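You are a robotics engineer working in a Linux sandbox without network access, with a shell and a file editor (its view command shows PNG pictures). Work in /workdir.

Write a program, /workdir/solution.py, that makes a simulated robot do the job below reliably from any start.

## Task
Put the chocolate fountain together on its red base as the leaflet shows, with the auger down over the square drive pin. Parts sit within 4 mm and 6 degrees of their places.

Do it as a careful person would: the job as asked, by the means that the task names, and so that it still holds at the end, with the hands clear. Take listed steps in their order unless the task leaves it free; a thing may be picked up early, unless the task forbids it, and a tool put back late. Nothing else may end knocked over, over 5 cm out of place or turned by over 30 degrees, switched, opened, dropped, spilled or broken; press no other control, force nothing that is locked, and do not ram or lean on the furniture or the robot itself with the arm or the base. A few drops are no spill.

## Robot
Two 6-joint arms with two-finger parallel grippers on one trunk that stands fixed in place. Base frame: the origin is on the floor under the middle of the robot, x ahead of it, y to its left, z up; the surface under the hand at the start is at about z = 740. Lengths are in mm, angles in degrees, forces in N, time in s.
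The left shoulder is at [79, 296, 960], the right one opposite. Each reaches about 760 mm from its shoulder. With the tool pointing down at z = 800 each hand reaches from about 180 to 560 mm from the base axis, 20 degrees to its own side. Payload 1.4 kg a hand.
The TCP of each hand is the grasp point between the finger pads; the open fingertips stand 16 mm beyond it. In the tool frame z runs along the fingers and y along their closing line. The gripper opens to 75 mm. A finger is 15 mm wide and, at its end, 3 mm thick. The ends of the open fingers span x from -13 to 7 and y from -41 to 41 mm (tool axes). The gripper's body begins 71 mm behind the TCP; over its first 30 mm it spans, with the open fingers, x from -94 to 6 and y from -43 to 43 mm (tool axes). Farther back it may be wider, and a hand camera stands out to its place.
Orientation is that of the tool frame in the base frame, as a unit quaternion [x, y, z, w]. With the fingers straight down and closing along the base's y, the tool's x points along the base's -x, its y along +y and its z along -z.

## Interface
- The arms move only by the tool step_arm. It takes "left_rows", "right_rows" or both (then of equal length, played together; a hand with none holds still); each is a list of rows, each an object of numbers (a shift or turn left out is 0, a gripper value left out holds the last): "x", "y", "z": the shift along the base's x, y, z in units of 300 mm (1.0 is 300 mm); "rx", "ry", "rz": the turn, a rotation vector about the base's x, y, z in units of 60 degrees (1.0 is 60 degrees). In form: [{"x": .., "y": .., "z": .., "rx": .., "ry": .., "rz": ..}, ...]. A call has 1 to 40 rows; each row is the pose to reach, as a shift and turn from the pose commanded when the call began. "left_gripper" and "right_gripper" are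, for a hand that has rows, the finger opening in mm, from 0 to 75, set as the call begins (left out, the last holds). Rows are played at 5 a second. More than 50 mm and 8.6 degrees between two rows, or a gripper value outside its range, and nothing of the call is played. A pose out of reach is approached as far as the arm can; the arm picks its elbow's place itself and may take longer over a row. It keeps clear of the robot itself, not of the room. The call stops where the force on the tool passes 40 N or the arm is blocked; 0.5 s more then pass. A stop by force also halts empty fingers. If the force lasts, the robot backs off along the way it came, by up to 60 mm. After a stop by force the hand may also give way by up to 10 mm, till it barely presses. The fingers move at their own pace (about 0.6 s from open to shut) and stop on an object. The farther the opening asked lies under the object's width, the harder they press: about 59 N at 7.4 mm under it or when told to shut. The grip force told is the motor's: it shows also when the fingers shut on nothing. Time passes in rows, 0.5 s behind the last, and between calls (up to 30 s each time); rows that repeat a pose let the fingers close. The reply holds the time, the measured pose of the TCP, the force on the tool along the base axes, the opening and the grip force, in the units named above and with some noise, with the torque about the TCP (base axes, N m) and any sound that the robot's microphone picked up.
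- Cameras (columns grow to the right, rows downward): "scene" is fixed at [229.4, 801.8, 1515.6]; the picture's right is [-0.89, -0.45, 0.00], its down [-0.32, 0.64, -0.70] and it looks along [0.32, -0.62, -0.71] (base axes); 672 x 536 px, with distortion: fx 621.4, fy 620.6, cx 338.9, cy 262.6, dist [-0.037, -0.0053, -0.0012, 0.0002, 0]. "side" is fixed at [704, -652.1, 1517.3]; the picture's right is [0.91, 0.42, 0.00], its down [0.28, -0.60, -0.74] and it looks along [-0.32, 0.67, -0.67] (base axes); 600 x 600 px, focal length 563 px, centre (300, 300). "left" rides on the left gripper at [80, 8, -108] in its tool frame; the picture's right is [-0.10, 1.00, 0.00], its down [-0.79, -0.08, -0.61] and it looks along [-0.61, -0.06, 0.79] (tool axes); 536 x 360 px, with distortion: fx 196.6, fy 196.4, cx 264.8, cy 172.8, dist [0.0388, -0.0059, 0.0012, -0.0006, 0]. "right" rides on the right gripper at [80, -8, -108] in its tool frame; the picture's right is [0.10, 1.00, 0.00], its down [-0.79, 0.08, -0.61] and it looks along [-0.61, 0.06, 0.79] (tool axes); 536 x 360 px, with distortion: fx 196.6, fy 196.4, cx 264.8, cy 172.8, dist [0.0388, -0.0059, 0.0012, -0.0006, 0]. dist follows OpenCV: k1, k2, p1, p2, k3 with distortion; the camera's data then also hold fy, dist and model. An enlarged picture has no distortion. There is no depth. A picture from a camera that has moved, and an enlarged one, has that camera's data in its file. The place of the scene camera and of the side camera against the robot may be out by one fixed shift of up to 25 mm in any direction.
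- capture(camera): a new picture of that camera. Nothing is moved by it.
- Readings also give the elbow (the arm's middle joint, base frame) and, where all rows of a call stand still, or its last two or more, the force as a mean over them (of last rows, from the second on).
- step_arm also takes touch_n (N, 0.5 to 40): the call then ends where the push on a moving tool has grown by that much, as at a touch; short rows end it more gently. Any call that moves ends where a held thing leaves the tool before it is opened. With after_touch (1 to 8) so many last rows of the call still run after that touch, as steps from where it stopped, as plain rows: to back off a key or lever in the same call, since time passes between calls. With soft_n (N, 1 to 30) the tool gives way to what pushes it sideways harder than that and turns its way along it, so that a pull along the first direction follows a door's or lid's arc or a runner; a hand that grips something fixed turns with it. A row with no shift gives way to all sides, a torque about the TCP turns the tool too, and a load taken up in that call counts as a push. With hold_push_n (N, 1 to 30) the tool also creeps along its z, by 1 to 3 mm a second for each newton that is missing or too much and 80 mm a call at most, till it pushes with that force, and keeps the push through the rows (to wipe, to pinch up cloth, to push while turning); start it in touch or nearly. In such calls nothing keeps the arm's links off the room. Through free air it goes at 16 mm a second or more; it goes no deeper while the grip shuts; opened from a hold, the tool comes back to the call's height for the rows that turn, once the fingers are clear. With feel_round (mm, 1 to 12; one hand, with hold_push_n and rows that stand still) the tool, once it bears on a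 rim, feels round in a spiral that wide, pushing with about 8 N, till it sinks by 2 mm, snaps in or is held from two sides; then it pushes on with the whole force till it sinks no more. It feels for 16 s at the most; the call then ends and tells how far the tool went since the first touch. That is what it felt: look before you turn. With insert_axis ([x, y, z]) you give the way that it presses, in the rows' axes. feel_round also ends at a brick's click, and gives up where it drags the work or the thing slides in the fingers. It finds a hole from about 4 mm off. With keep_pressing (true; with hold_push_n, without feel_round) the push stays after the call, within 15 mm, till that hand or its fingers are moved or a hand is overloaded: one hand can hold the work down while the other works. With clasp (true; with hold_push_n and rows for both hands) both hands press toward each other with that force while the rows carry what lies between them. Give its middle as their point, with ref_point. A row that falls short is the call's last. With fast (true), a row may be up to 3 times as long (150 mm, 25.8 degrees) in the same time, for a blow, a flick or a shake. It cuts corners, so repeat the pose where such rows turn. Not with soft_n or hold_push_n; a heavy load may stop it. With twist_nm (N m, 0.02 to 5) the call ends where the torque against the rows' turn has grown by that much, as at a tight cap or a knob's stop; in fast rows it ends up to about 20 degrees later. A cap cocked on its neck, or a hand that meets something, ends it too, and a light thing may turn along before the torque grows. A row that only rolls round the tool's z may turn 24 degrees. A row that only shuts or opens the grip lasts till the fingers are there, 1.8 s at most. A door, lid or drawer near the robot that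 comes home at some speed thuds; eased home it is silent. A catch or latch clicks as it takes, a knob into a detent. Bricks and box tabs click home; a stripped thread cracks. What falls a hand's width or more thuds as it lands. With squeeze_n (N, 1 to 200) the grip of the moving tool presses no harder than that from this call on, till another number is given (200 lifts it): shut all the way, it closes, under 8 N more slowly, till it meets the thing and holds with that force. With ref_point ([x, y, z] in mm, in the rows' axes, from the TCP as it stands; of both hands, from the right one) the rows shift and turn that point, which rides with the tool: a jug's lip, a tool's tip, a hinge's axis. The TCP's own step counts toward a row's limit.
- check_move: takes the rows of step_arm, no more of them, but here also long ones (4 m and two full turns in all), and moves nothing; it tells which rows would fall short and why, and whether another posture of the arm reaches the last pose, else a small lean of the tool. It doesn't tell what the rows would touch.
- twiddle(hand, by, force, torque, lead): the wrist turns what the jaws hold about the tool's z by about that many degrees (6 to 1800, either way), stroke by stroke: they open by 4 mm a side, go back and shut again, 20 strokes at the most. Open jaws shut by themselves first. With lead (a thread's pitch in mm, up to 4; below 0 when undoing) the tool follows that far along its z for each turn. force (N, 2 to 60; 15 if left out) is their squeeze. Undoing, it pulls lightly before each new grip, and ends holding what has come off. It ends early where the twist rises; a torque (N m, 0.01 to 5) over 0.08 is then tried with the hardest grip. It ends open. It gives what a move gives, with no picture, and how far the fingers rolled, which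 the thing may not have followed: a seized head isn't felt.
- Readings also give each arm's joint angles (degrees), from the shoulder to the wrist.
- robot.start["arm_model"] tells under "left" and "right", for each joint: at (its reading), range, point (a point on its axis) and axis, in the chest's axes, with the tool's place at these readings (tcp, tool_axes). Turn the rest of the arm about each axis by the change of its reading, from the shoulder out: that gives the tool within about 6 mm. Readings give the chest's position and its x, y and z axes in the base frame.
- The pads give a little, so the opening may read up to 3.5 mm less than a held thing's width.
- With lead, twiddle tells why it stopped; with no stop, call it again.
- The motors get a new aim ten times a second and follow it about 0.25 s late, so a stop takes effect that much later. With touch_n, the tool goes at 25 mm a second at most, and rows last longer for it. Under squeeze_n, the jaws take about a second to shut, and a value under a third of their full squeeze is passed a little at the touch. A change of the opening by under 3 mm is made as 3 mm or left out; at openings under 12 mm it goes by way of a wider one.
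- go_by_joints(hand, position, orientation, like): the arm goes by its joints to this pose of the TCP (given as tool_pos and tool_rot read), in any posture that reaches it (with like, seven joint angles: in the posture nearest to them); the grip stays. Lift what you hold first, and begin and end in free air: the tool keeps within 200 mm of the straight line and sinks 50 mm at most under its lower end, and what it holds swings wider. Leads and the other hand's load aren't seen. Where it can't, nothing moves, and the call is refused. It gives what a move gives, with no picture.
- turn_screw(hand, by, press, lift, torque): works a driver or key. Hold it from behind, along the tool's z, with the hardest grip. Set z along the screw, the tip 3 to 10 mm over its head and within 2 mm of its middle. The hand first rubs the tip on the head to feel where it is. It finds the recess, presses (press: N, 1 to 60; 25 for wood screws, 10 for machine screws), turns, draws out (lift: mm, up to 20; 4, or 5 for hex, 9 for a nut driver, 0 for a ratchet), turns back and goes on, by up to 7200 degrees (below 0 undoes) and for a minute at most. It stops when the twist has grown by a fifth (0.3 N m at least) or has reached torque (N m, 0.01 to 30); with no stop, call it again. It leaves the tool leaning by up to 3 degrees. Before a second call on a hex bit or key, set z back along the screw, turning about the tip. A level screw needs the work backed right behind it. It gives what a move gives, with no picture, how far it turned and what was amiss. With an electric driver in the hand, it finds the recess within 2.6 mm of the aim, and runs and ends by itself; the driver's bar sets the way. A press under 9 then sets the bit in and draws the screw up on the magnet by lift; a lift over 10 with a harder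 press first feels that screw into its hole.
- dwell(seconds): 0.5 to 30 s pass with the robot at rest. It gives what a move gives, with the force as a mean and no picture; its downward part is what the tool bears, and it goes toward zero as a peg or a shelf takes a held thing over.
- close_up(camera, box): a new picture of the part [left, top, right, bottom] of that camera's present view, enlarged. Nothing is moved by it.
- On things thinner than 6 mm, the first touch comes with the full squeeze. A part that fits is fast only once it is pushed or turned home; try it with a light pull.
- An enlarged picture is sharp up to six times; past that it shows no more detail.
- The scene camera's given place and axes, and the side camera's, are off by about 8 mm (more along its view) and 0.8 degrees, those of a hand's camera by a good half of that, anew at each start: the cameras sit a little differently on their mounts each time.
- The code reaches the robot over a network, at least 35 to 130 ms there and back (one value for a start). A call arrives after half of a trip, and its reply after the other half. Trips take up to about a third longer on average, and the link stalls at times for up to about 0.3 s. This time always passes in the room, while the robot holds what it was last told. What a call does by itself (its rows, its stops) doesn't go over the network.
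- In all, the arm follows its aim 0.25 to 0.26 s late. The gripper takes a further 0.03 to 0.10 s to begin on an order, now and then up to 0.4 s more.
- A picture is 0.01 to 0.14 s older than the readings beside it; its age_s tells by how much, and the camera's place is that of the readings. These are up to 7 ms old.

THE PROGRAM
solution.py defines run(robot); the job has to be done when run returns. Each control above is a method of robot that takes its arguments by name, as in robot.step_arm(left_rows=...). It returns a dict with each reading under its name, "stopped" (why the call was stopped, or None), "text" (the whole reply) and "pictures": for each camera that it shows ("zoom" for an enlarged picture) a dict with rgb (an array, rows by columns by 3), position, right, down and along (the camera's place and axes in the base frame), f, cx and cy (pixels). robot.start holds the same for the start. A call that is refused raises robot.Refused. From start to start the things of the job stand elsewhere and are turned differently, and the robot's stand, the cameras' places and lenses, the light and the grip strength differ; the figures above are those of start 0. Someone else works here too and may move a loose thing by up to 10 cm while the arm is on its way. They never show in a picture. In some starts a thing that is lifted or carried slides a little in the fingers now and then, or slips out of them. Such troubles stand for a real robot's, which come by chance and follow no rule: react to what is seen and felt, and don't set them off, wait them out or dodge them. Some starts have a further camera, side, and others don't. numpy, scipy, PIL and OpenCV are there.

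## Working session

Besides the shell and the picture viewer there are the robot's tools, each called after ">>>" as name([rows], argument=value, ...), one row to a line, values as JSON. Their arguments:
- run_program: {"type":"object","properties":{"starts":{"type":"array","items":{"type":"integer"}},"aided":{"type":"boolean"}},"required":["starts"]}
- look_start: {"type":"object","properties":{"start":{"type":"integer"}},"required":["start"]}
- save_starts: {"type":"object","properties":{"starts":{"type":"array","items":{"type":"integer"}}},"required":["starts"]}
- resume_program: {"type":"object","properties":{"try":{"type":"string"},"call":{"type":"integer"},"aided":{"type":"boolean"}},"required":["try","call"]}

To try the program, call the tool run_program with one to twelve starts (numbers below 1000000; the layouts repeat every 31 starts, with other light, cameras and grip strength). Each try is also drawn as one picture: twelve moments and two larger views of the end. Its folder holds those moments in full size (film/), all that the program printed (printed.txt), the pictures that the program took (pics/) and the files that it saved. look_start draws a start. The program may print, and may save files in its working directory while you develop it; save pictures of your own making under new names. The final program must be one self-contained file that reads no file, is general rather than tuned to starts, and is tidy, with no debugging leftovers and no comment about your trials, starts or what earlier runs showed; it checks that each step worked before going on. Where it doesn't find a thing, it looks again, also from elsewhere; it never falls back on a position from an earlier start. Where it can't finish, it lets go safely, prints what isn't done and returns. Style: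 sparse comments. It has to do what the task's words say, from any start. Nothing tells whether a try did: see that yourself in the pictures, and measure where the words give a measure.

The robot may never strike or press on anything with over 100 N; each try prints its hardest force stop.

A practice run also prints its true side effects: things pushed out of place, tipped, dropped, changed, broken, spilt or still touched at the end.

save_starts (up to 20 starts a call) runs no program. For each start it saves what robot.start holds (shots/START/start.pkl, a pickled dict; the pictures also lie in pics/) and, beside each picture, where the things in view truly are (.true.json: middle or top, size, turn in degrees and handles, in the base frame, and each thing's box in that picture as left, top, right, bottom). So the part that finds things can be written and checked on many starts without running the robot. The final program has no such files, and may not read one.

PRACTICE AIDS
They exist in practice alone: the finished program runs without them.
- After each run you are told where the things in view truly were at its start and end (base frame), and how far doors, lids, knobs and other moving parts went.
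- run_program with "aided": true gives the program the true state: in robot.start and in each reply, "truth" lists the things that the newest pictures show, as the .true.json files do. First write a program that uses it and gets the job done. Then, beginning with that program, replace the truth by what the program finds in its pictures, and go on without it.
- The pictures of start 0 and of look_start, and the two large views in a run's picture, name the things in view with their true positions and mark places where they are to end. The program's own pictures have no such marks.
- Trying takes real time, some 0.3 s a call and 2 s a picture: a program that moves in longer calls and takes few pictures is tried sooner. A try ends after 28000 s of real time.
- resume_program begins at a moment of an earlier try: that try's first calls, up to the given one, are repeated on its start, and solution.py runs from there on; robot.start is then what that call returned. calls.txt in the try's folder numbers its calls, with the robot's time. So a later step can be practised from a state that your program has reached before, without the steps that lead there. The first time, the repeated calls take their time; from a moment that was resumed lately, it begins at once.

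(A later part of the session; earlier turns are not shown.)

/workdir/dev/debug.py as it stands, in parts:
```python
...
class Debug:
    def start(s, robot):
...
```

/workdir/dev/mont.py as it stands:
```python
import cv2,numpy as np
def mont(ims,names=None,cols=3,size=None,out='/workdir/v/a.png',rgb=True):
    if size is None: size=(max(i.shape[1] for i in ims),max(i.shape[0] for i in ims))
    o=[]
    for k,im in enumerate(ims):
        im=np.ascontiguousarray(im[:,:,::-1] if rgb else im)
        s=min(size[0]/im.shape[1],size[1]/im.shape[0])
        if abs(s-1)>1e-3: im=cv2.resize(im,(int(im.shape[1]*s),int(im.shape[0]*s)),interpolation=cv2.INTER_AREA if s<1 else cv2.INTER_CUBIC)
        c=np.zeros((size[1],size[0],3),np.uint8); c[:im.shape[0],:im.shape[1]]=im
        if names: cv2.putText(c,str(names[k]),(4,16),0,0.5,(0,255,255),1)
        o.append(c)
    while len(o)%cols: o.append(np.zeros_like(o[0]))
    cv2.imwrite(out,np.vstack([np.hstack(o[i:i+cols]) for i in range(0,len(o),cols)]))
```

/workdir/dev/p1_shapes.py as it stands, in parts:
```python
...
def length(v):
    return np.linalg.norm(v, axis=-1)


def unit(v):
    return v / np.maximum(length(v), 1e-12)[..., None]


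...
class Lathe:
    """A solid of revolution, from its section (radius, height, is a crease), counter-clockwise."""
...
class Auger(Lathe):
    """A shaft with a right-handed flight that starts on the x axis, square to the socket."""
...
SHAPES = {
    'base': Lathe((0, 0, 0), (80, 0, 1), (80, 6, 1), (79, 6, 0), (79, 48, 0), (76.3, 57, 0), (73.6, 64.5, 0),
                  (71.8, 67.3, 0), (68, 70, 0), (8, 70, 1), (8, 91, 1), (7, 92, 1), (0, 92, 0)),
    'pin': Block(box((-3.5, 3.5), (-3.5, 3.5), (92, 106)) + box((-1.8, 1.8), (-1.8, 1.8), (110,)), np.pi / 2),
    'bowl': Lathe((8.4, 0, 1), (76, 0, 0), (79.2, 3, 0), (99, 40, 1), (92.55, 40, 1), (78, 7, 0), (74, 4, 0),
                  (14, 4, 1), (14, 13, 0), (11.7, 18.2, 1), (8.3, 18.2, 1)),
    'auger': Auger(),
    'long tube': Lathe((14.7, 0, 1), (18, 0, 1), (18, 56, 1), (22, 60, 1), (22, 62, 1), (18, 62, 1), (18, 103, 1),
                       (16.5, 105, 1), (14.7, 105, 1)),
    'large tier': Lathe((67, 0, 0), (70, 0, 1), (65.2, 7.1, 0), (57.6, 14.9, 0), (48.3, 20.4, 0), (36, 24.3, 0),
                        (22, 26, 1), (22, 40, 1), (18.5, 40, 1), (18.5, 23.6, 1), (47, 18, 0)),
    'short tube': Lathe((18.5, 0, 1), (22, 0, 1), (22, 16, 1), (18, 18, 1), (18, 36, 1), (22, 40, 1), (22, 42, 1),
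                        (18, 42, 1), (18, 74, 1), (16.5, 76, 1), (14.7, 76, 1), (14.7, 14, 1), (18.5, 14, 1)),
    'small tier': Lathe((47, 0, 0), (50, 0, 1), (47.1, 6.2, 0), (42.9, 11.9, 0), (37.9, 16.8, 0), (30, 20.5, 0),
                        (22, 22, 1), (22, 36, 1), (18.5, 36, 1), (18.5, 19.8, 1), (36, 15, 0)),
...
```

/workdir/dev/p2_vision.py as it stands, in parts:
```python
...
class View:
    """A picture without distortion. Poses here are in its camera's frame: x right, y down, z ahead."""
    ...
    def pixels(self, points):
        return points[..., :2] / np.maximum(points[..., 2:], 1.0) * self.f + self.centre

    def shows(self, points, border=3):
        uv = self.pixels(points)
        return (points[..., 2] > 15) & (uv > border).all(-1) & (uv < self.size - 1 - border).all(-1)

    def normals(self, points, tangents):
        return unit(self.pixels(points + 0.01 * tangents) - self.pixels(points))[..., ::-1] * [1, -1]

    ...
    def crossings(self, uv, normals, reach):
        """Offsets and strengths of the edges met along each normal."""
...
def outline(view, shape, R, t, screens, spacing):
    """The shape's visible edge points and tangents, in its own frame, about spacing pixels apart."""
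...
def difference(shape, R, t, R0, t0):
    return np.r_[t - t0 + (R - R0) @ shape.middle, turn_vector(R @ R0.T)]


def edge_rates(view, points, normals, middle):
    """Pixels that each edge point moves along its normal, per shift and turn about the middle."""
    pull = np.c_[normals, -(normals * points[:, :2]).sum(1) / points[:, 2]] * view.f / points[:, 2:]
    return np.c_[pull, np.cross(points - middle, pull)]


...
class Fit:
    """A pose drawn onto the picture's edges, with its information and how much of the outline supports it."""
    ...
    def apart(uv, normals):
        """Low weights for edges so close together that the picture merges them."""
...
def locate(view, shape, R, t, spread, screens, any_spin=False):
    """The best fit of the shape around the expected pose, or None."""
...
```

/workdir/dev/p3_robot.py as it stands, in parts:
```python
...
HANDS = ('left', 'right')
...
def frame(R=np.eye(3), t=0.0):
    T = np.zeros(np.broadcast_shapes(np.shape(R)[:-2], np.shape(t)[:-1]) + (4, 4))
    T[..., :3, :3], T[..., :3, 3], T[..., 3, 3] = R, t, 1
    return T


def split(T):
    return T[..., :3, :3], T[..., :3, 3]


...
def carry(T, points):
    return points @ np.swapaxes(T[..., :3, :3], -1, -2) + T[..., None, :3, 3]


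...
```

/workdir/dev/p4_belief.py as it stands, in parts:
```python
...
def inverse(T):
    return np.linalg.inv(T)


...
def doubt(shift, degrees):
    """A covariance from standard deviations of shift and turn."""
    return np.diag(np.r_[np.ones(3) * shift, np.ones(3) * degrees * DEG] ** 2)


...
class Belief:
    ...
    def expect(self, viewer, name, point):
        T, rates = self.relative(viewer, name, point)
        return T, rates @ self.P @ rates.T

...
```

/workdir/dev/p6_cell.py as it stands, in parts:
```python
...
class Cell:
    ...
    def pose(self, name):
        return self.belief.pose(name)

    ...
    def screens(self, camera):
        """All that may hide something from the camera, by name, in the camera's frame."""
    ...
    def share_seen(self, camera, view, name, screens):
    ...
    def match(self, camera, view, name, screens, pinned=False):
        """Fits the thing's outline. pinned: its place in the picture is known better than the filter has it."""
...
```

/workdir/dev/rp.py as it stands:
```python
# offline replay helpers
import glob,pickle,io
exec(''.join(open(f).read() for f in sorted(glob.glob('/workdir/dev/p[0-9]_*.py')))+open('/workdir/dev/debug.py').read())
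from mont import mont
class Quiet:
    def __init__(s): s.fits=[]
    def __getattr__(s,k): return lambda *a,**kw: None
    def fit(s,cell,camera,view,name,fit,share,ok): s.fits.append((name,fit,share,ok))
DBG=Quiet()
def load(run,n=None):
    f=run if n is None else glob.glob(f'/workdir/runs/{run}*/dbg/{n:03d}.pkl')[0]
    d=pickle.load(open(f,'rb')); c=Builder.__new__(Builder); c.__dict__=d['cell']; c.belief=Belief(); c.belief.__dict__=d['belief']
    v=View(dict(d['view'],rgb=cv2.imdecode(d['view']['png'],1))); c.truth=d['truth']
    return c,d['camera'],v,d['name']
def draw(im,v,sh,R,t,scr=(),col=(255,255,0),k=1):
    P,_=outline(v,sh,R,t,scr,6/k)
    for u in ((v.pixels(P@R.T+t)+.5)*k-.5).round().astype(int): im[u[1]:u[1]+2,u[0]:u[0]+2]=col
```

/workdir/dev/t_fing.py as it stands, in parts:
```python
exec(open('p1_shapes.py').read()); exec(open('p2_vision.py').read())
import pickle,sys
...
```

View /workdir/v/a.png

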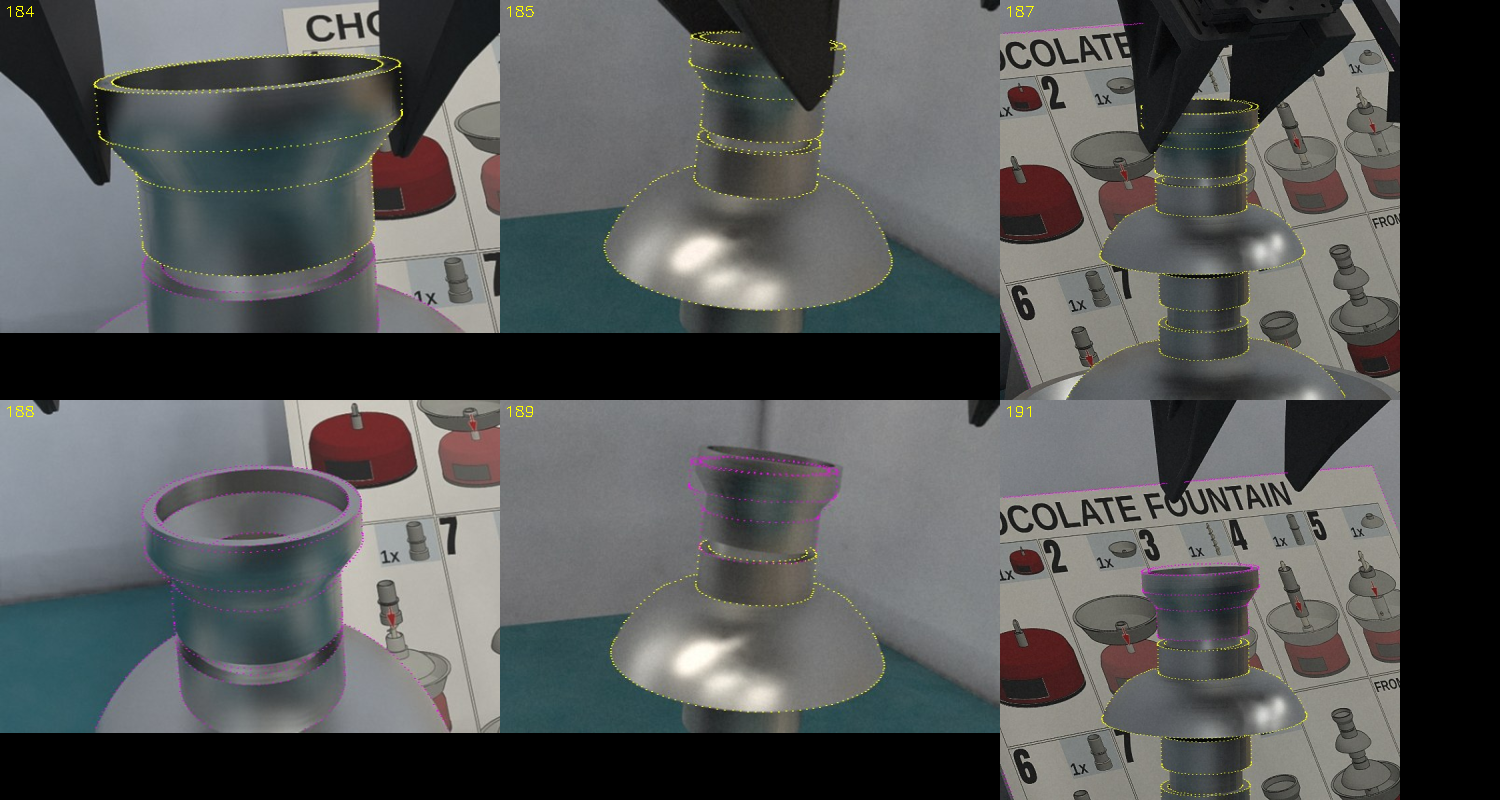

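```bash
cd /workdir/dev; cat > z1.py <<'E'
import sys
exec(open('rp.py').read())
def crop(run,n,name,pt,half,size=500,ov=True):
    c,cam,v,_=load(run,n); T=inverse(c.pose(cam+' camera'))@c.pose(name)
    scr=c.screens(cam); f=c.match(cam,v,name,scr)
    if f: T=frame(f.R,f.t)
    P=carry(T,np.array([pt],float))[0]; u=v.pixels(P); h=half*v.f/P[2]; k=size/2/h
    M=np.array([[k,0,size/2-k*u[0]],[0,k,size/2-k*u[1]]]); im=cv2.warpAffine(v.rgb,M,(size,size),flags=cv2.INTER_CUBIC)
    im=np.clip(255*(im/255.)**.7,0,255).astype(np.uint8)
    if ov:
        Q,_=outline(v,SHAPES[name],*split(T),[],8/k)
        for q in (v.pixels(carry(T,Q))@M[:,:2].T+M[:,2]).round().astype(int):
            if (q>=0).all() and (q<size).all(): im[q[1]:q[1]+2,q[0]:q[0]+2]=(255,255,0)
    return im[::-1,::-1].copy() if cam in HANDS else im
if __name__=='__main__':
    ims=[crop('009',21,'bowl',(0,0,10),25),crop('009',40,'bowl',(0,0,10),25),crop('009',42,'bowl',(0,0,10),25),crop('009',43,'bowl',(0,0,10),25)]
    for n,s in ((41,1),(41,-1),(29,-1),(43,1),(43,-1)):
        c,cam,v,_=load('009',n); T=inverse(c.pose(cam+' camera'))@c.pose('bowl'); x=T[0,:3]*[1,1,0]
        ims.append(crop('009',n,'bowl',unit(x)*88*s+[0,0,22],28))
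    mont(ims,list(range(len(ims))),cols=3,size=(450,450))
E
python3 z1.py
```

```text
(no output)
```

View /workdir/v/a.png

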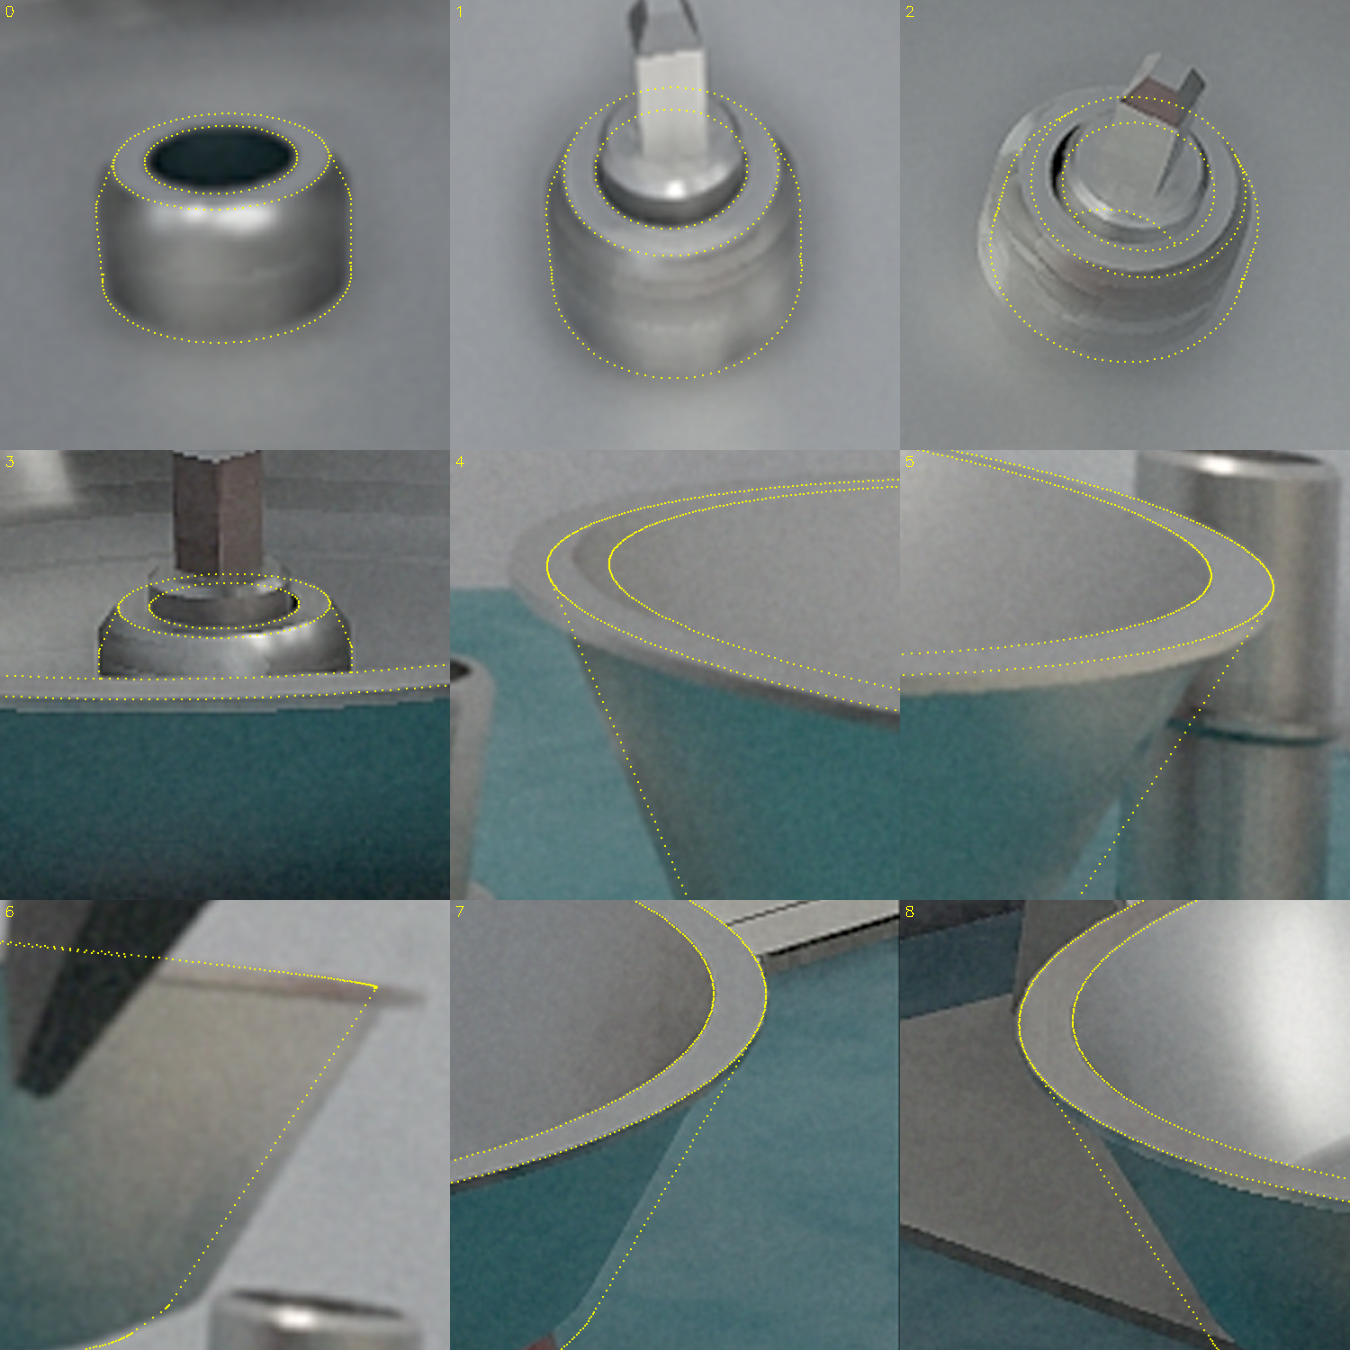

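```bash
cd /workdir/dev; cat > ba.py <<'E'
# refine a lathe's profile against many saved pictures
import sys
exec(open('rp.py').read())
def gather(runs,name,minres=0.9,maxn=40,cams=None):
    out=[]
    for r in runs:
        for f in sorted(glob.glob(f'/workdir/runs/{r}*/dbg/*.pkl')):
            d=pickle.load(open(f,'rb'))
            if name not in d['cell']['known'] or d['name']: continue
            c,cam,v,_=load(f); scr=c.screens(cam)
            T,S=c.belief.expect(cam+' camera',name,SHAPES[name].middle); res=v.f/length(T[:3,3])
            if res<minres or T[2,3]<30 or (cams and cam not in cams): continue
            sh=c.share_seen(cam,v,name,scr)
            if sh<.5: continue
            out.append((f,res,sh))
    if len(out)>maxn: out=[out[i] for i in np.unique(np.linspace(0,len(out)-1,maxn).astype(int))]
    return out
def where(shape,P):
    rz=np.c_[np.hypot(P[:,0],P[:,1]),P[:,2]]; a=shape.line; d=shape.run
    s=np.clip(((rz[:,None]-a)*d).sum(-1)/np.maximum((d*d).sum(-1),1e-9),0,1); e=length(a+s[...,None]*d-rz[:,None]); i=e.argmin(1)
    W=np.zeros((len(P),len(a))); k=np.arange(len(P)); W[k,i]=1-s[k,i]; W[k,(i+1)%len(a)]+=s[k,i]; return W
def adjust(name,section,pics,fixed,iters=4,sig=1.0):
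    section=np.array(section,float); s0=section.copy(); data=[]
    for f,_,_ in pics:
        c,cam,v,_=load(f); scr=c.screens(cam); T,S=c.belief.expect(cam+' camera',name,SHAPES[name].middle)
        data.append([cam,v,[s for o in scr if o!=name for s in scr[o]],T,S*2+doubt(1.5,.7),None])
    for it in range(iters):
        sh=Lathe(*section); n=len(section); H=np.zeros((2*n,2*n)); g=np.zeros(2*n); sup=[]; vis=np.zeros(n); hit=np.zeros(n)
        for d in data:
            cam,v,oth,T,S,fit=d
            fit=d[5]=locate(v,sh,*split(T),S,oth) if it in(0,2) or fit is None else Fit(v,sh,fit.R,fit.t,(*split(T),S),oth,(2,1.5,1,1,.8,.8))
            if fit is None or fit.support<.3: continue
            sup.append(fit.support); P,Tn=outline(v,sh,fit.R,fit.t,oth,3.5); seen=P@fit.R.T+fit.t; uv=v.pixels(seen); nr=v.normals(seen,Tn@fit.R.T)
            res=v.f/length(fit.t); w0=max(1,res*[.9,.6,.4,.3][min(it,3)])
            off,st=v.crossings(uv,nr,int(3*w0+3)); cl=st**2/(st**2+(1.2+1.5*v.grain)**2); b=np.arange(len(uv)),(cl*st**.5*np.exp(-.5*(off/w0)**2)).argmax(1); m=off[b]
            w=Fit.apart(uv,nr)*cl[b]/(1+(m/(.8*w0))**2)**2
            A=edge_rates(v,seen,nr,fit.R@sh.middle+fit.t); pull=A[:,:3]@fit.R; W=where(sh,P); sp=unit(P*[1,1,0])
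            B=np.c_[W*(pull*sp).sum(1)[:,None],W*pull[:,2:]]; w=w*.3/max(1,res/2)**2
            vis+=W.sum(0); hit+=(W*(cl[b]*np.exp(-.5*(m/.7)**2))[:,None]).sum(0)
            F=np.linalg.inv(S); AA=A.T@(A*w[:,None])+F; AB=A.T@(B*w[:,None]); ga=A.T@(w*m)-F@difference(sh,fit.R,fit.t,*split(T))
            H+=B.T@(B*w[:,None])-AB.T@np.linalg.solve(AA,AB); g+=B.T@(w*m)-AB.T@np.linalg.solve(AA,ga)
        pr=np.full(2*n,1/sig**2)
        for i,k in fixed: pr[i+n*'rz'.index(k)]=1e7
        pr[:n][section[:,0]==0]=1e7
        H+=np.diag(pr); dx=np.linalg.solve(H,g-pr*(section-s0)[:,:2].T.ravel()); section[:,:2]+=dx.reshape(2,n).T; sd=np.sqrt(np.diag(np.linalg.inv(H))).reshape(2,n).T
        print('it',it,len(sup),'support',np.round(np.percentile(sup,[10,50,90]),2).tolist())
    for a,b,e,vv,h in zip(s0,section,sd,vis,hit): print(a.tolist(),'->',np.round(b[:2],2).tolist(),'sd',np.round(e,2).tolist(),'n',int(vv),'hit %.2f'%(h/max(vv,1)))
    return section
def sec(name): s=SHAPES[name]; return np.c_[s.line,s.crease]
E
cat > z2.py <<'E'
exec(open('ba.py').read())
p=gather(['009','008_start6','008_start14'],'bowl',.7,45); print(len(p))
adjust('bowl',[(8.4,0,1),(73,0,0),(77.5,2,0),(80.5,6.5,0),(94,38,0),(99,38.3,1),(99,40,1),(92.55,40,1),(78,7,0),(74,4,0),(14,4,1),(14,13,0),(11.7,18.2,1),(8.3,18.2,1)],p,[(0,'z'),(1,'z'),(6,'r'),(6,'z'),(7,'z')],5)
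E
time python3 z2.py
```

```text
45
it 0 45 support [0.5, 0.68, 0.82]
it 1 45 support [0.52, 0.71, 0.83]
it 2 45 support [0.49, 0.68, 0.79]
it 3 45 support [0.51, 0.7, 0.82]
it 4 45 support [0.52, 0.7, 0.82]
[8.4, 0.0, 1.0] -> [8.4, -0.0] sd [1.0, 0.0] n 0 hit 0.00
[73.0, 0.0, 0.0] -> [74.13, -0.0] sd [0.17, 0.0] n 995 hit 0.43
[77.5, 2.0, 0.0] -> [78.2, 2.11] sd [0.21, 0.22] n 1120 hit 0.29
[80.5, 6.5, 0.0] -> [80.39, 6.44] sd [0.46, 0.9] n 522 hit 0.16
[94.0, 38.0, 0.0] -> [94.7, 37.73] sd [0.24, 0.16] n 340 hit 0.44
[99.0, 38.3, 1.0] -> [99.2, 38.57] sd [0.03, 0.03] n 6296 hit 0.67
[99.0, 40.0, 1.0] -> [99.0, 40.0] sd [0.0, 0.0] n 12183 hit 0.72
[92.55, 40.0, 1.0] -> [92.72, 40.0] sd [0.02, 0.0] n 11542 hit 0.71
[78.0, 7.0, 0.0] -> [78.0, 7.0] sd [1.0, 1.0] n 0 hit 0.00
[74.0, 4.0, 0.0] -> [74.0, 4.0] sd [1.0, 1.0] n 0 hit 0.00
[14.0, 4.0, 1.0] -> [13.89, 4.36] sd [0.1, 0.19] n 542 hit 0.60
[14.0, 13.0, 0.0] -> [14.03, 13.41] sd [0.11, 0.57] n 302 hit 0.52
[11.7, 18.2, 1.0] -> [11.74, 18.31] sd [0.07, 0.09] n 901 hit 0.51
[8.3, 18.2, 1.0] -> [8.29, 18.3] sd [0.09, 0.1] n 528 hit 0.61
real	0m21.525s
user	0m22.949s
sys	0m0.316s
```

```bash
cd /workdir/dev; python3 - <<'E'
s=open('p1_shapes.py').read()
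a=s.index("    'bowl': Lathe("); b=s.index("    'auger': Auger(),")
s=s[:a]+"""    'bowl': Lathe((8.4, 0, 1), (74, 0, 0), (78.2, 2.1, 0), (80.4, 6.4, 0), (94.7, 37.7, 0), (99.1, 38.5, 1),
                  (99, 40, 1), (92.7, 40, 1), (78, 7, 0), (74, 4, 0), (14, 4.2, 1), (14, 13.4, 0), (11.7, 18.3, 1),
                  (8.3, 18.3, 1)),
"""+s[b:]
open('p1_shapes.py','w').write(s)
E
cat > z2.py <<'E'
exec(open('ba.py').read())
for name,fx in (('base',[(0,'z'),(1,'z'),(1,'r')]),('long tube',[(0,'z'),(1,'z'),(8,'z')]),('large tier',[(1,'z'),(1,'r'),(7,'z')]),('short tube',[(0,'z'),(1,'z'),(10,'z')]),('small tier',[(1,'z'),(1,'r'),(7,'z')]),('crown',[(0,'z'),(1,'z'),(4,'r')])):
    p=gather(['009','008_start6','008_start14'],name,.9,40); print(name,len(p)); adjust(name,sec(name),p,fx,3)
E
time python3 z2.py | grep -v ' n 0 '
```

```text
base 11
it 0 11 support [0.49, 0.56, 0.59]
it 1 11 support [0.51, 0.59, 0.61]
it 2 11 support [0.51, 0.59, 0.61]
[80.0, 0.0, 1.0] -> [80.0, 0.0] sd [0.0, 0.0] n 1100 hit 0.51
[80.0, 6.0, 1.0] -> [80.04, 6.21] sd [0.09, 0.13] n 1282 hit 0.57
[79.0, 6.0, 0.0] -> [78.81, 6.03] sd [0.13, 0.96] n 312 hit 0.56
[79.0, 48.0, 0.0] -> [78.96, 47.67] sd [0.09, 0.51] n 451 hit 0.72
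[76.3, 57.0, 0.0] -> [75.9, 56.88] sd [0.37, 0.94] n 99 hit 0.68
[73.6, 64.5, 0.0] -> [73.08, 64.34] sd [0.41, 0.79] n 103 hit 0.66
[71.8, 67.3, 0.0] -> [71.63, 66.62] sd [0.46, 0.45] n 192 hit 0.77
[68.0, 70.0, 0.0] -> [67.79, 69.12] sd [0.6, 0.37] n 367 hit 0.76
[8.0, 70.0, 1.0] -> [8.01, 68.74] sd [0.16, 0.32] n 169 hit 0.51
[8.0, 91.0, 1.0] -> [8.04, 90.56] sd [0.21, 0.24] n 156 hit 0.55
[7.0, 92.0, 1.0] -> [6.77, 91.47] sd [0.61, 0.33] n 87 hit 0.31
long tube 39
it 0 39 support [0.62, 0.68, 0.81]
it 1 39 support [0.66, 0.73, 0.81]
it 2 39 support [0.67, 0.74, 0.82]
[14.7, 0.0, 1.0] -> [14.7, 0.0] sd [1.0, 0.0] n 10 hit 0.83
[18.0, 0.0, 1.0] -> [17.93, 0.0] sd [0.04, 0.0] n 1738 hit 0.79
[18.0, 56.0, 1.0] -> [17.96, 57.02] sd [0.04, 0.07] n 1968 hit 0.85
[22.0, 60.0, 1.0] -> [21.88, 59.9] sd [0.07, 0.08] n 1686 hit 0.76
[22.0, 62.0, 1.0] -> [21.98, 62.0] sd [0.04, 0.07] n 2063 hit 0.75
[18.0, 62.0, 1.0] -> [17.96, 62.04] sd [0.04, 0.08] n 1932 hit 0.69
[18.0, 103.0, 1.0] -> [17.98, 102.93] sd [0.04, 0.07] n 1784 hit 0.79
[16.5, 105.0, 1.0] -> [16.47, 105.02] sd [0.06, 0.08] n 1301 hit 0.67
[14.7, 105.0, 1.0] -> [14.68, 105.0] sd [0.06, 0.0] n 903 hit 0.81
large tier 40
it 0 40 support [0.6, 0.76, 0.83]
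it 1 40 support [0.61, 0.78, 0.85]
it 2 40 support [0.61, 0.78, 0.85]
[67.0, 0.0, 0.0] -> [67.0, -0.07] sd [1.0, 0.16] n 167 hit 0.71
[70.0, 0.0, 1.0] -> [70.0, 0.0] sd [0.0, 0.0] n 5417 hit 0.88
[65.2, 7.1, 0.0] -> [65.6, 6.88] sd [0.27, 0.34] n 977 hit 0.78
[57.6, 14.9, 0.0] -> [57.68, 14.65] sd [0.34, 0.26] n 1028 hit 0.68
[48.3, 20.4, 0.0] -> [47.98, 20.5] sd [0.42, 0.2] n 952 hit 0.75
[36.0, 24.3, 0.0] -> [36.65, 24.4] sd [0.63, 0.19] n 520 hit 0.82
[22.0, 26.0, 1.0] -> [21.97, 26.02] sd [0.04, 0.04] n 2211 hit 0.72
[22.0, 40.0, 1.0] -> [21.94, 40.0] sd [0.04, 0.0] n 2811 hit 0.70
[18.5, 40.0, 1.0] -> [18.5, 40.02] sd [0.05, 0.06] n 1336 hit 0.83
[18.5, 23.6, 1.0] -> [18.19, 22.99] sd [0.89, 0.52] n 19 hit 0.64
short tube 40
it 0 40 support [0.59, 0.67, 0.72]
it 1 40 support [0.6, 0.69, 0.73]
it 2 40 support [0.63, 0.7, 0.74]
[22.0, 0.0, 1.0] -> [21.92, 0.0] sd [0.05, 0.0] n 1719 hit 0.70
[22.0, 16.0, 1.0] -> [21.98, 16.02] sd [0.03, 0.05] n 2260 hit 0.80
[18.0, 18.0, 1.0] -> [17.93, 18.05] sd [0.05, 0.06] n 1699 hit 0.78
[18.0, 36.0, 1.0] -> [18.01, 36.99] sd [0.09, 0.07] n 1232 hit 0.72
[22.0, 40.0, 1.0] -> [21.91, 39.92] sd [0.07, 0.07] n 1879 hit 0.70
[22.0, 42.0, 1.0] -> [21.98, 42.0] sd [0.04, 0.05] n 2337 hit 0.79
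[18.0, 42.0, 1.0] -> [17.98, 42.04] sd [0.04, 0.06] n 2222 hit 0.63
[18.0, 74.0, 1.0] -> [17.96, 74.16] sd [0.05, 0.07] n 2177 hit 0.52
[16.5, 76.0, 1.0] -> [16.43, 75.93] sd [0.06, 0.05] n 2059 hit 0.72
[14.7, 76.0, 1.0] -> [14.64, 76.0] sd [0.05, 0.0] n 1779 hit 0.80
small tier 38
it 0 38 support [0.68, 0.75, 0.79]
it 1 38 support [0.69, 0.77, 0.81]
it 2 38 support [0.69, 0.77, 0.81]
[47.0, 0.0, 0.0] -> [47.05, 0.15] sd [0.99, 0.27] n 40 hit 0.81
[50.0, 0.0, 1.0] -> [50.0, 0.0] sd [0.0, 0.0] n 5496 hit 0.85
[47.1, 6.2, 0.0] -> [47.1, 6.38] sd [0.26, 0.45] n 785 hit 0.67
[42.9, 11.9, 0.0] -> [42.94, 12.25] sd [0.32, 0.36] n 643 hit 0.72
[37.9, 16.8, 0.0] -> [37.42, 17.13] sd [0.37, 0.26] n 673 hit 0.71
[30.0, 20.5, 0.0] -> [30.79, 20.52] sd [0.48, 0.2] n 553 hit 0.79
[22.0, 22.0, 1.0] -> [22.0, 22.03] sd [0.04, 0.04] n 2540 hit 0.73
[22.0, 36.0, 1.0] -> [21.94, 36.0] sd [0.03, 0.0] n 3315 hit 0.69
[18.5, 36.0, 1.0] -> [18.47, 36.01] sd [0.04, 0.04] n 1860 hit 0.84
[18.5, 19.8, 1.0] -> [18.61, 19.88] sd [0.46, 0.65] n 45 hit 0.94
crown 22
it 0 22 support [0.48, 0.63, 0.75]
it 1 22 support [0.48, 0.63, 0.74]
it 2 22 support [0.49, 0.63, 0.75]
[18.5, 0.0, 1.0] -> [19.79, -0.0] sd [0.32, 0.0] n 100 hit 0.67
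[22.0, 0.0, 1.0] -> [22.0, 0.0] sd [0.05, 0.0] n 1861 hit 0.80
[22.0, 14.0, 1.0] -> [22.03, 14.09] sd [0.08, 0.11] n 1638 hit 0.31
[28.0, 22.0, 1.0] -> [27.97, 21.93] sd [0.06, 0.08] n 2170 hit 0.39
[28.0, 31.0, 1.0] -> [28.0, 31.01] sd [0.0, 0.06] n 3622 hit 0.73
[24.9, 31.0, 1.0] -> [24.91, 31.04] sd [0.04, 0.06] n 2995 hit 0.91
[24.9, 24.0, 1.0] -> [24.96, 24.02] sd [0.12, 0.11] n 510 hit 0.85
[14.7, 16.0, 1.0] -> [14.77, 15.99] sd [0.1, 0.16] n 207 hit 0.85
[14.7, 12.0, 1.0] -> [14.88, 12.24] sd [0.37, 0.55] n 120 hit 0.40
real	0m46.943s
user	0m46.569s
sys	0m0.572s
```

```bash
cd /workdir/dev; sed -i 's/(18, 56, 1), (22, 60, 1)/(18, 57, 1), (22, 60, 1)/; s/(18, 36, 1), (22, 40, 1)/(18, 37, 1), (22, 40, 1)/; s/(65.2, 7.1, 0), (57.6, 14.9, 0), (48.3, 20.4, 0), (36, 24.3, 0)/(65.6, 6.9, 0), (57.7, 14.7, 0), (48, 20.5, 0), (36.6, 24.4, 0)/; s/(47.1, 6.2, 0), (42.9, 11.9, 0), (37.9, 16.8, 0), (30, 20.5, 0)/(47.1, 6.4, 0), (42.9, 12.2, 0), (37.4, 17.1, 0), (30.8, 20.5, 0)/' p1_shapes.py; grep -h -A0 'candidate.* base' ../runs/008_start27/log.txt | head -8;  grep -A1 'candidate.* base' ../runs/008_start27/log.txt | grep pic | head -8; grep -h -A1 'candidate.*peg' ../runs/008_start{2,6,14,25,27}/log.txt | grep -v '^--' | paste - - | cut -c1-130 | head -30
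```

```text
  7 candidate scene base [397. 273.] 0.28 0.45 False
--
  8 candidate scene base [358. 204.] 0.21 0.29 False
--
  9 candidate scene base [352. 516.] 0.16 0.23 False
--
 22 candidate side base [403. 282.] 0.18 0.4 False
--
  7 pic 1 scene x3.7 !ba45/100/s2n19
  8 pic 2 scene x4.0 !ba29/100/s3n17
  9 pic 3 scene x3.0 !ba23/100/s1n16
 22 pic 15 side x4.0 !ba40/100/s2n14
 23 pic 16 side x4.3 !ba20/100/s2n12
 24 pic 17 side x5.1 !ba10/100/s2n9
 28 pic 20 scene x3.7 !ba47/100/s3n13
 29 pic 21 scene x3.9 !ba19/100/s1n10
 12 candidate scene peg block [535. 429.] 0.25 0.46 False	 12 pic 6 scene x5.9 !pebl46/100/s3n16
 13 candidate scene peg block [ 376. -408.] 0.18 0.48 False	 13 pic 7 scene x5.2 !pebl48/100/s4n15
 14 candidate scene peg block [ 301. -405.] 0.18 0.32 False	 14 pic 8 scene x5.0 !pebl32/100/s3n15
 21 candidate side peg block [ 793. -411.] 0.22 0.17 False	 21 pic 14 side x6.0 !pebl17/100/s1n9
 22 candidate side peg block [517. 429.] 0.2 0.53 True	 22 pic 15 side x5.8 pebl53/100/s3n16
 12 candidate scene peg block [694. 228.] 0.23 0.43 False	 12 pic 6 scene x6.0 !pebl43/100/s4n15
 13 candidate scene peg block [211. -21.] 0.15 0.12 False	 13 pic 7 scene x5.6 !pebl12/100/s3n10
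 14 candidate scene peg block [808. -51.] 0.14 0.08 False	 14 pic 8 scene x6.0 !pebl8/100/s1n11
 20 candidate side peg block [706. 237.] 0.25 0.5 True	 20 pic 13 side x5.8 pebl50/100/s3n16
 12 candidate scene peg block [637. 354.] 0.27 0.52 True	 12 pic 6 scene x6.0 pebl52/100/s4n16
 12 candidate scene peg block [616. 360.] 0.29 0.41 False	 12 pic 6 scene x6.0 !pebl41/100/s2n14
 13 candidate scene peg block [190. 465.] 0.21 0.52 True	 13 pic 7 scene x5.9 pebl52/100/s3n13
 14 candidate scene peg block [607. 465.] 0.21 0.45 False	 14 pic 8 scene x4.5 !pebl45/100/s6n16
 15 candidate scene peg block [ 652. -405.] 0.19 0.37 False	 15 pic 9 scene x5.9 !pebl37/100/s6n12
 16 candidate scene peg block [ 868. -405.] 0.16 0.14 False	 16 pic 10 scene x5.8 !pebl14/100/s2n10
 25 candidate side peg block [604. 465.] 0.26 0.62 True	 25 pic 18 side x6.0 pebl62/100/s5n17
```

```bash
cd /workdir/dev; cat > z3.py <<'E'
import cv2,glob
from mont import mont
L=[('008_start27',1),('008_start27',15),('008_start27',20),('008_start2',6),('008_start6',6),('008_start25',6),('008_start25',7),('009',48),('009',46)]
mont([cv2.imread(glob.glob(f'/workdir/runs/{r}*/dbg/{n:03d}.jpg')[0] if r=='009' else f'/workdir/runs/{r}/dbg/{n:03d}.jpg') for r,n in L],[f'{r} {n}' for r,n in L],cols=3,size=(500,400),rgb=False)
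E
python3 z3.py
```

```text
(no output)
```

View /workdir/v/a.png

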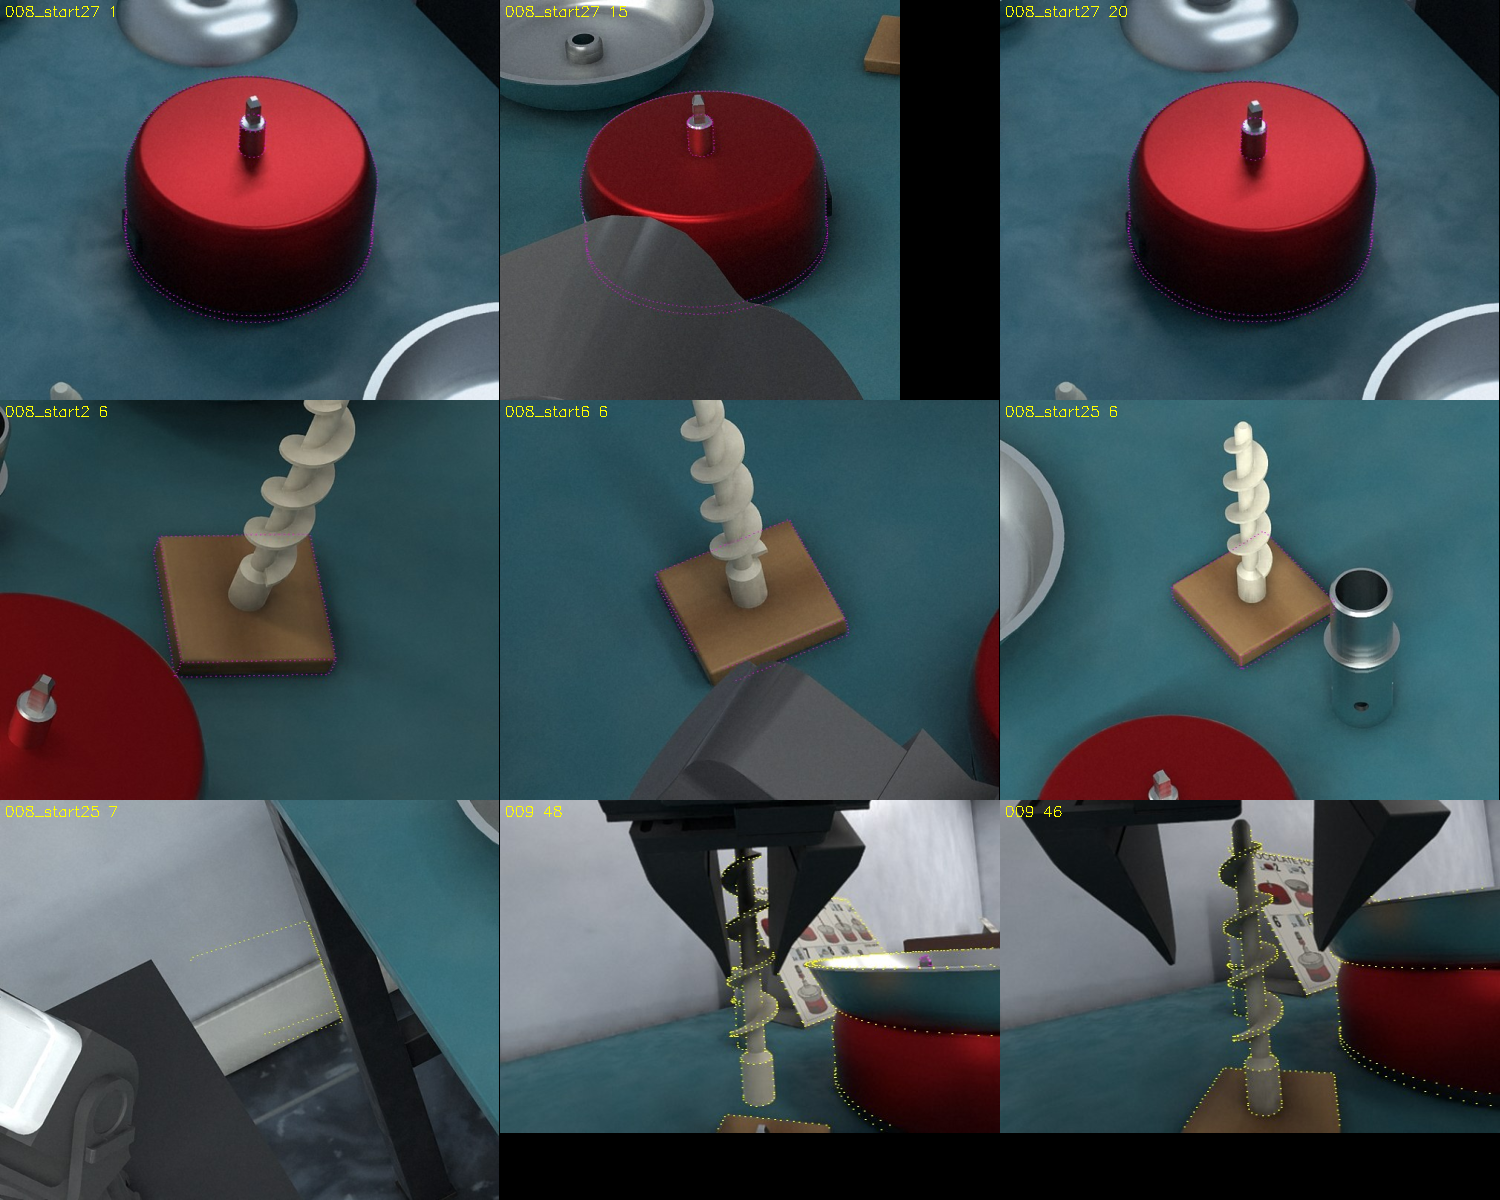

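```bash
cd /workdir/runs/009_start2; ls; sed -n '40,46p' calls.txt | cut -c1-400; du -sh . pics dbg; cat ../../dev/e2.py; ls ../004_start0 ../005_start0
```

```text
calls.txt
dbg
film
film.png
log.txt
pics
printed.txt
solution.py
40 51.6 s dwell
41 51.7 s close_up
42 52.6 s step_arm
43 53.4 s step_arm
44 54.2 s step_arm
45 55.0 s step_arm
46 55.9 s step_arm
170M	.
def run(robot):
    x=X(robot); T=dict(x.truth); rng=np.random.default_rng(1)
    try:
        b=np.array(T['fountain base']['centre']); w=np.array(T['fountain bowl']['centre']); l=np.array(T['large fountain tier']['centre'])
        x.move('right',[250,-420,980],tool(-30,20),quiet=True)
        def at(h,c,z,tilt,daz=0,back=0):
            R=tool(azim(h,c)+daz,tilt); p=np.array([c[0],c[1],z])-back*tool(azim(h,c),90)[:,2]
            x.move(h,p,R,hold=2,quiet=True); x.snap(h,f'{z}_{tilt}_{daz}_{back}')
        for z in(1060,1020,980,940,900,880,900,940,980): at('left',b,z,45,0,30)
        for t in(15,25,35,45,55,65,55,35): at('left',b,920,t,0,30)
        for d in(-40,-20,0,20,40,20,0,-20): at('left',b,920,40,d,30)
        for k in(120,80,40,0,40,80): at('left',b,920,35,0,k)
        for a in(.25,.5,.75,1,.5): at('left',b+a*(w-b),920,30,0,50)
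        for z,t in((880,30),(840,30),(820,30),(820,15),(820,40),(920,30)): at('left',w,z,t,0,20)
        at('left',b,940,30,0,50)
        for z,t in((940,30),(860,30),(820,30),(820,45),(940,45)): at('left',l,z,t,0,30)
    finally: x.save()
../004_start0:
calls.txt
film
film.png
log.pkl
pics
printed.txt
solution.py

../005_start0:
calls.txt
film
film.png
log.pkl
pics
printed.txt
solution.py
```

```bash
cd /workdir/dev; cat > z4.py <<'E'
exec(open('rp.py').read())
import json
out={}
for s in range(40):
    st=pickle.load(open(f'../shots/{s}/start.pkl','rb')); th={}
    for f in glob.glob(f'../shots/{s}/pics/*.true.json'):
        for t in json.load(open(f))['things']: th.setdefault(f.split('_')[-1].split('.')[0],{})[t['name']]=t
    for cam in('scene','side','left'):
        v=View(st['pictures'][cam])
        for n,z,r in(('fountain base',70,42),('fountain auger',12,24),('fountain bowl',4,42),('large fountain tier',20,45),('fountain base',0,125)):
            t=th.get(cam,{}).get(n)
            if not t: continue
            a=np.arange(16)*np.pi/8; P=(np.c_[t['centre'][0]+r*np.cos(a),t['centre'][1]+r*np.sin(a),740+z+0*a]-v.p)@v.R
            ok=v.shows(P)
            if ok.sum()<12: continue
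            u=v.pixels(P[ok]).round().astype(int); c=v.image[u[:,1],u[:,0]]; c=(c+3)/(c+3).sum(1,keepdims=True)
            out.setdefault((n,z),[]).append(np.r_[np.percentile(c[:,0]-c[:,1],70),np.percentile(c[:,0]-c[:,2],70)])
np.set_printoptions(precision=2)
for k,v in out.items(): print(k,len(v),np.percentile(v,[0,5,20,50,80,95,100],axis=0).T)
E
python3 z4.py
```

```text
('fountain base', 70) 120 [[-0.02  0.16  0.55  0.62  0.65  0.67  0.69]
 [-0.04  0.16  0.53  0.59  0.63  0.64  0.67]]
('fountain auger', 12) 120 [[-0.17 -0.02  0.    0.07  0.1   0.11  0.18]
 [-0.23 -0.05  0.01  0.16  0.2   0.22  0.26]]
('fountain bowl', 4) 120 [[-0.05 -0.04 -0.03 -0.02 -0.01  0.    0.01]
 [-0.1  -0.07 -0.04 -0.03 -0.01  0.01  0.03]]
('large fountain tier', 20) 118 [[-0.11 -0.04 -0.03 -0.02 -0.01  0.    0.01]
 [-0.15 -0.07 -0.03 -0.02 -0.    0.01  0.03]]
('fountain base', 0) 120 [[-0.18 -0.17 -0.15 -0.08 -0.02  0.    0.15]
 [-0.26 -0.21 -0.18 -0.1  -0.02  0.01  0.13]]
```

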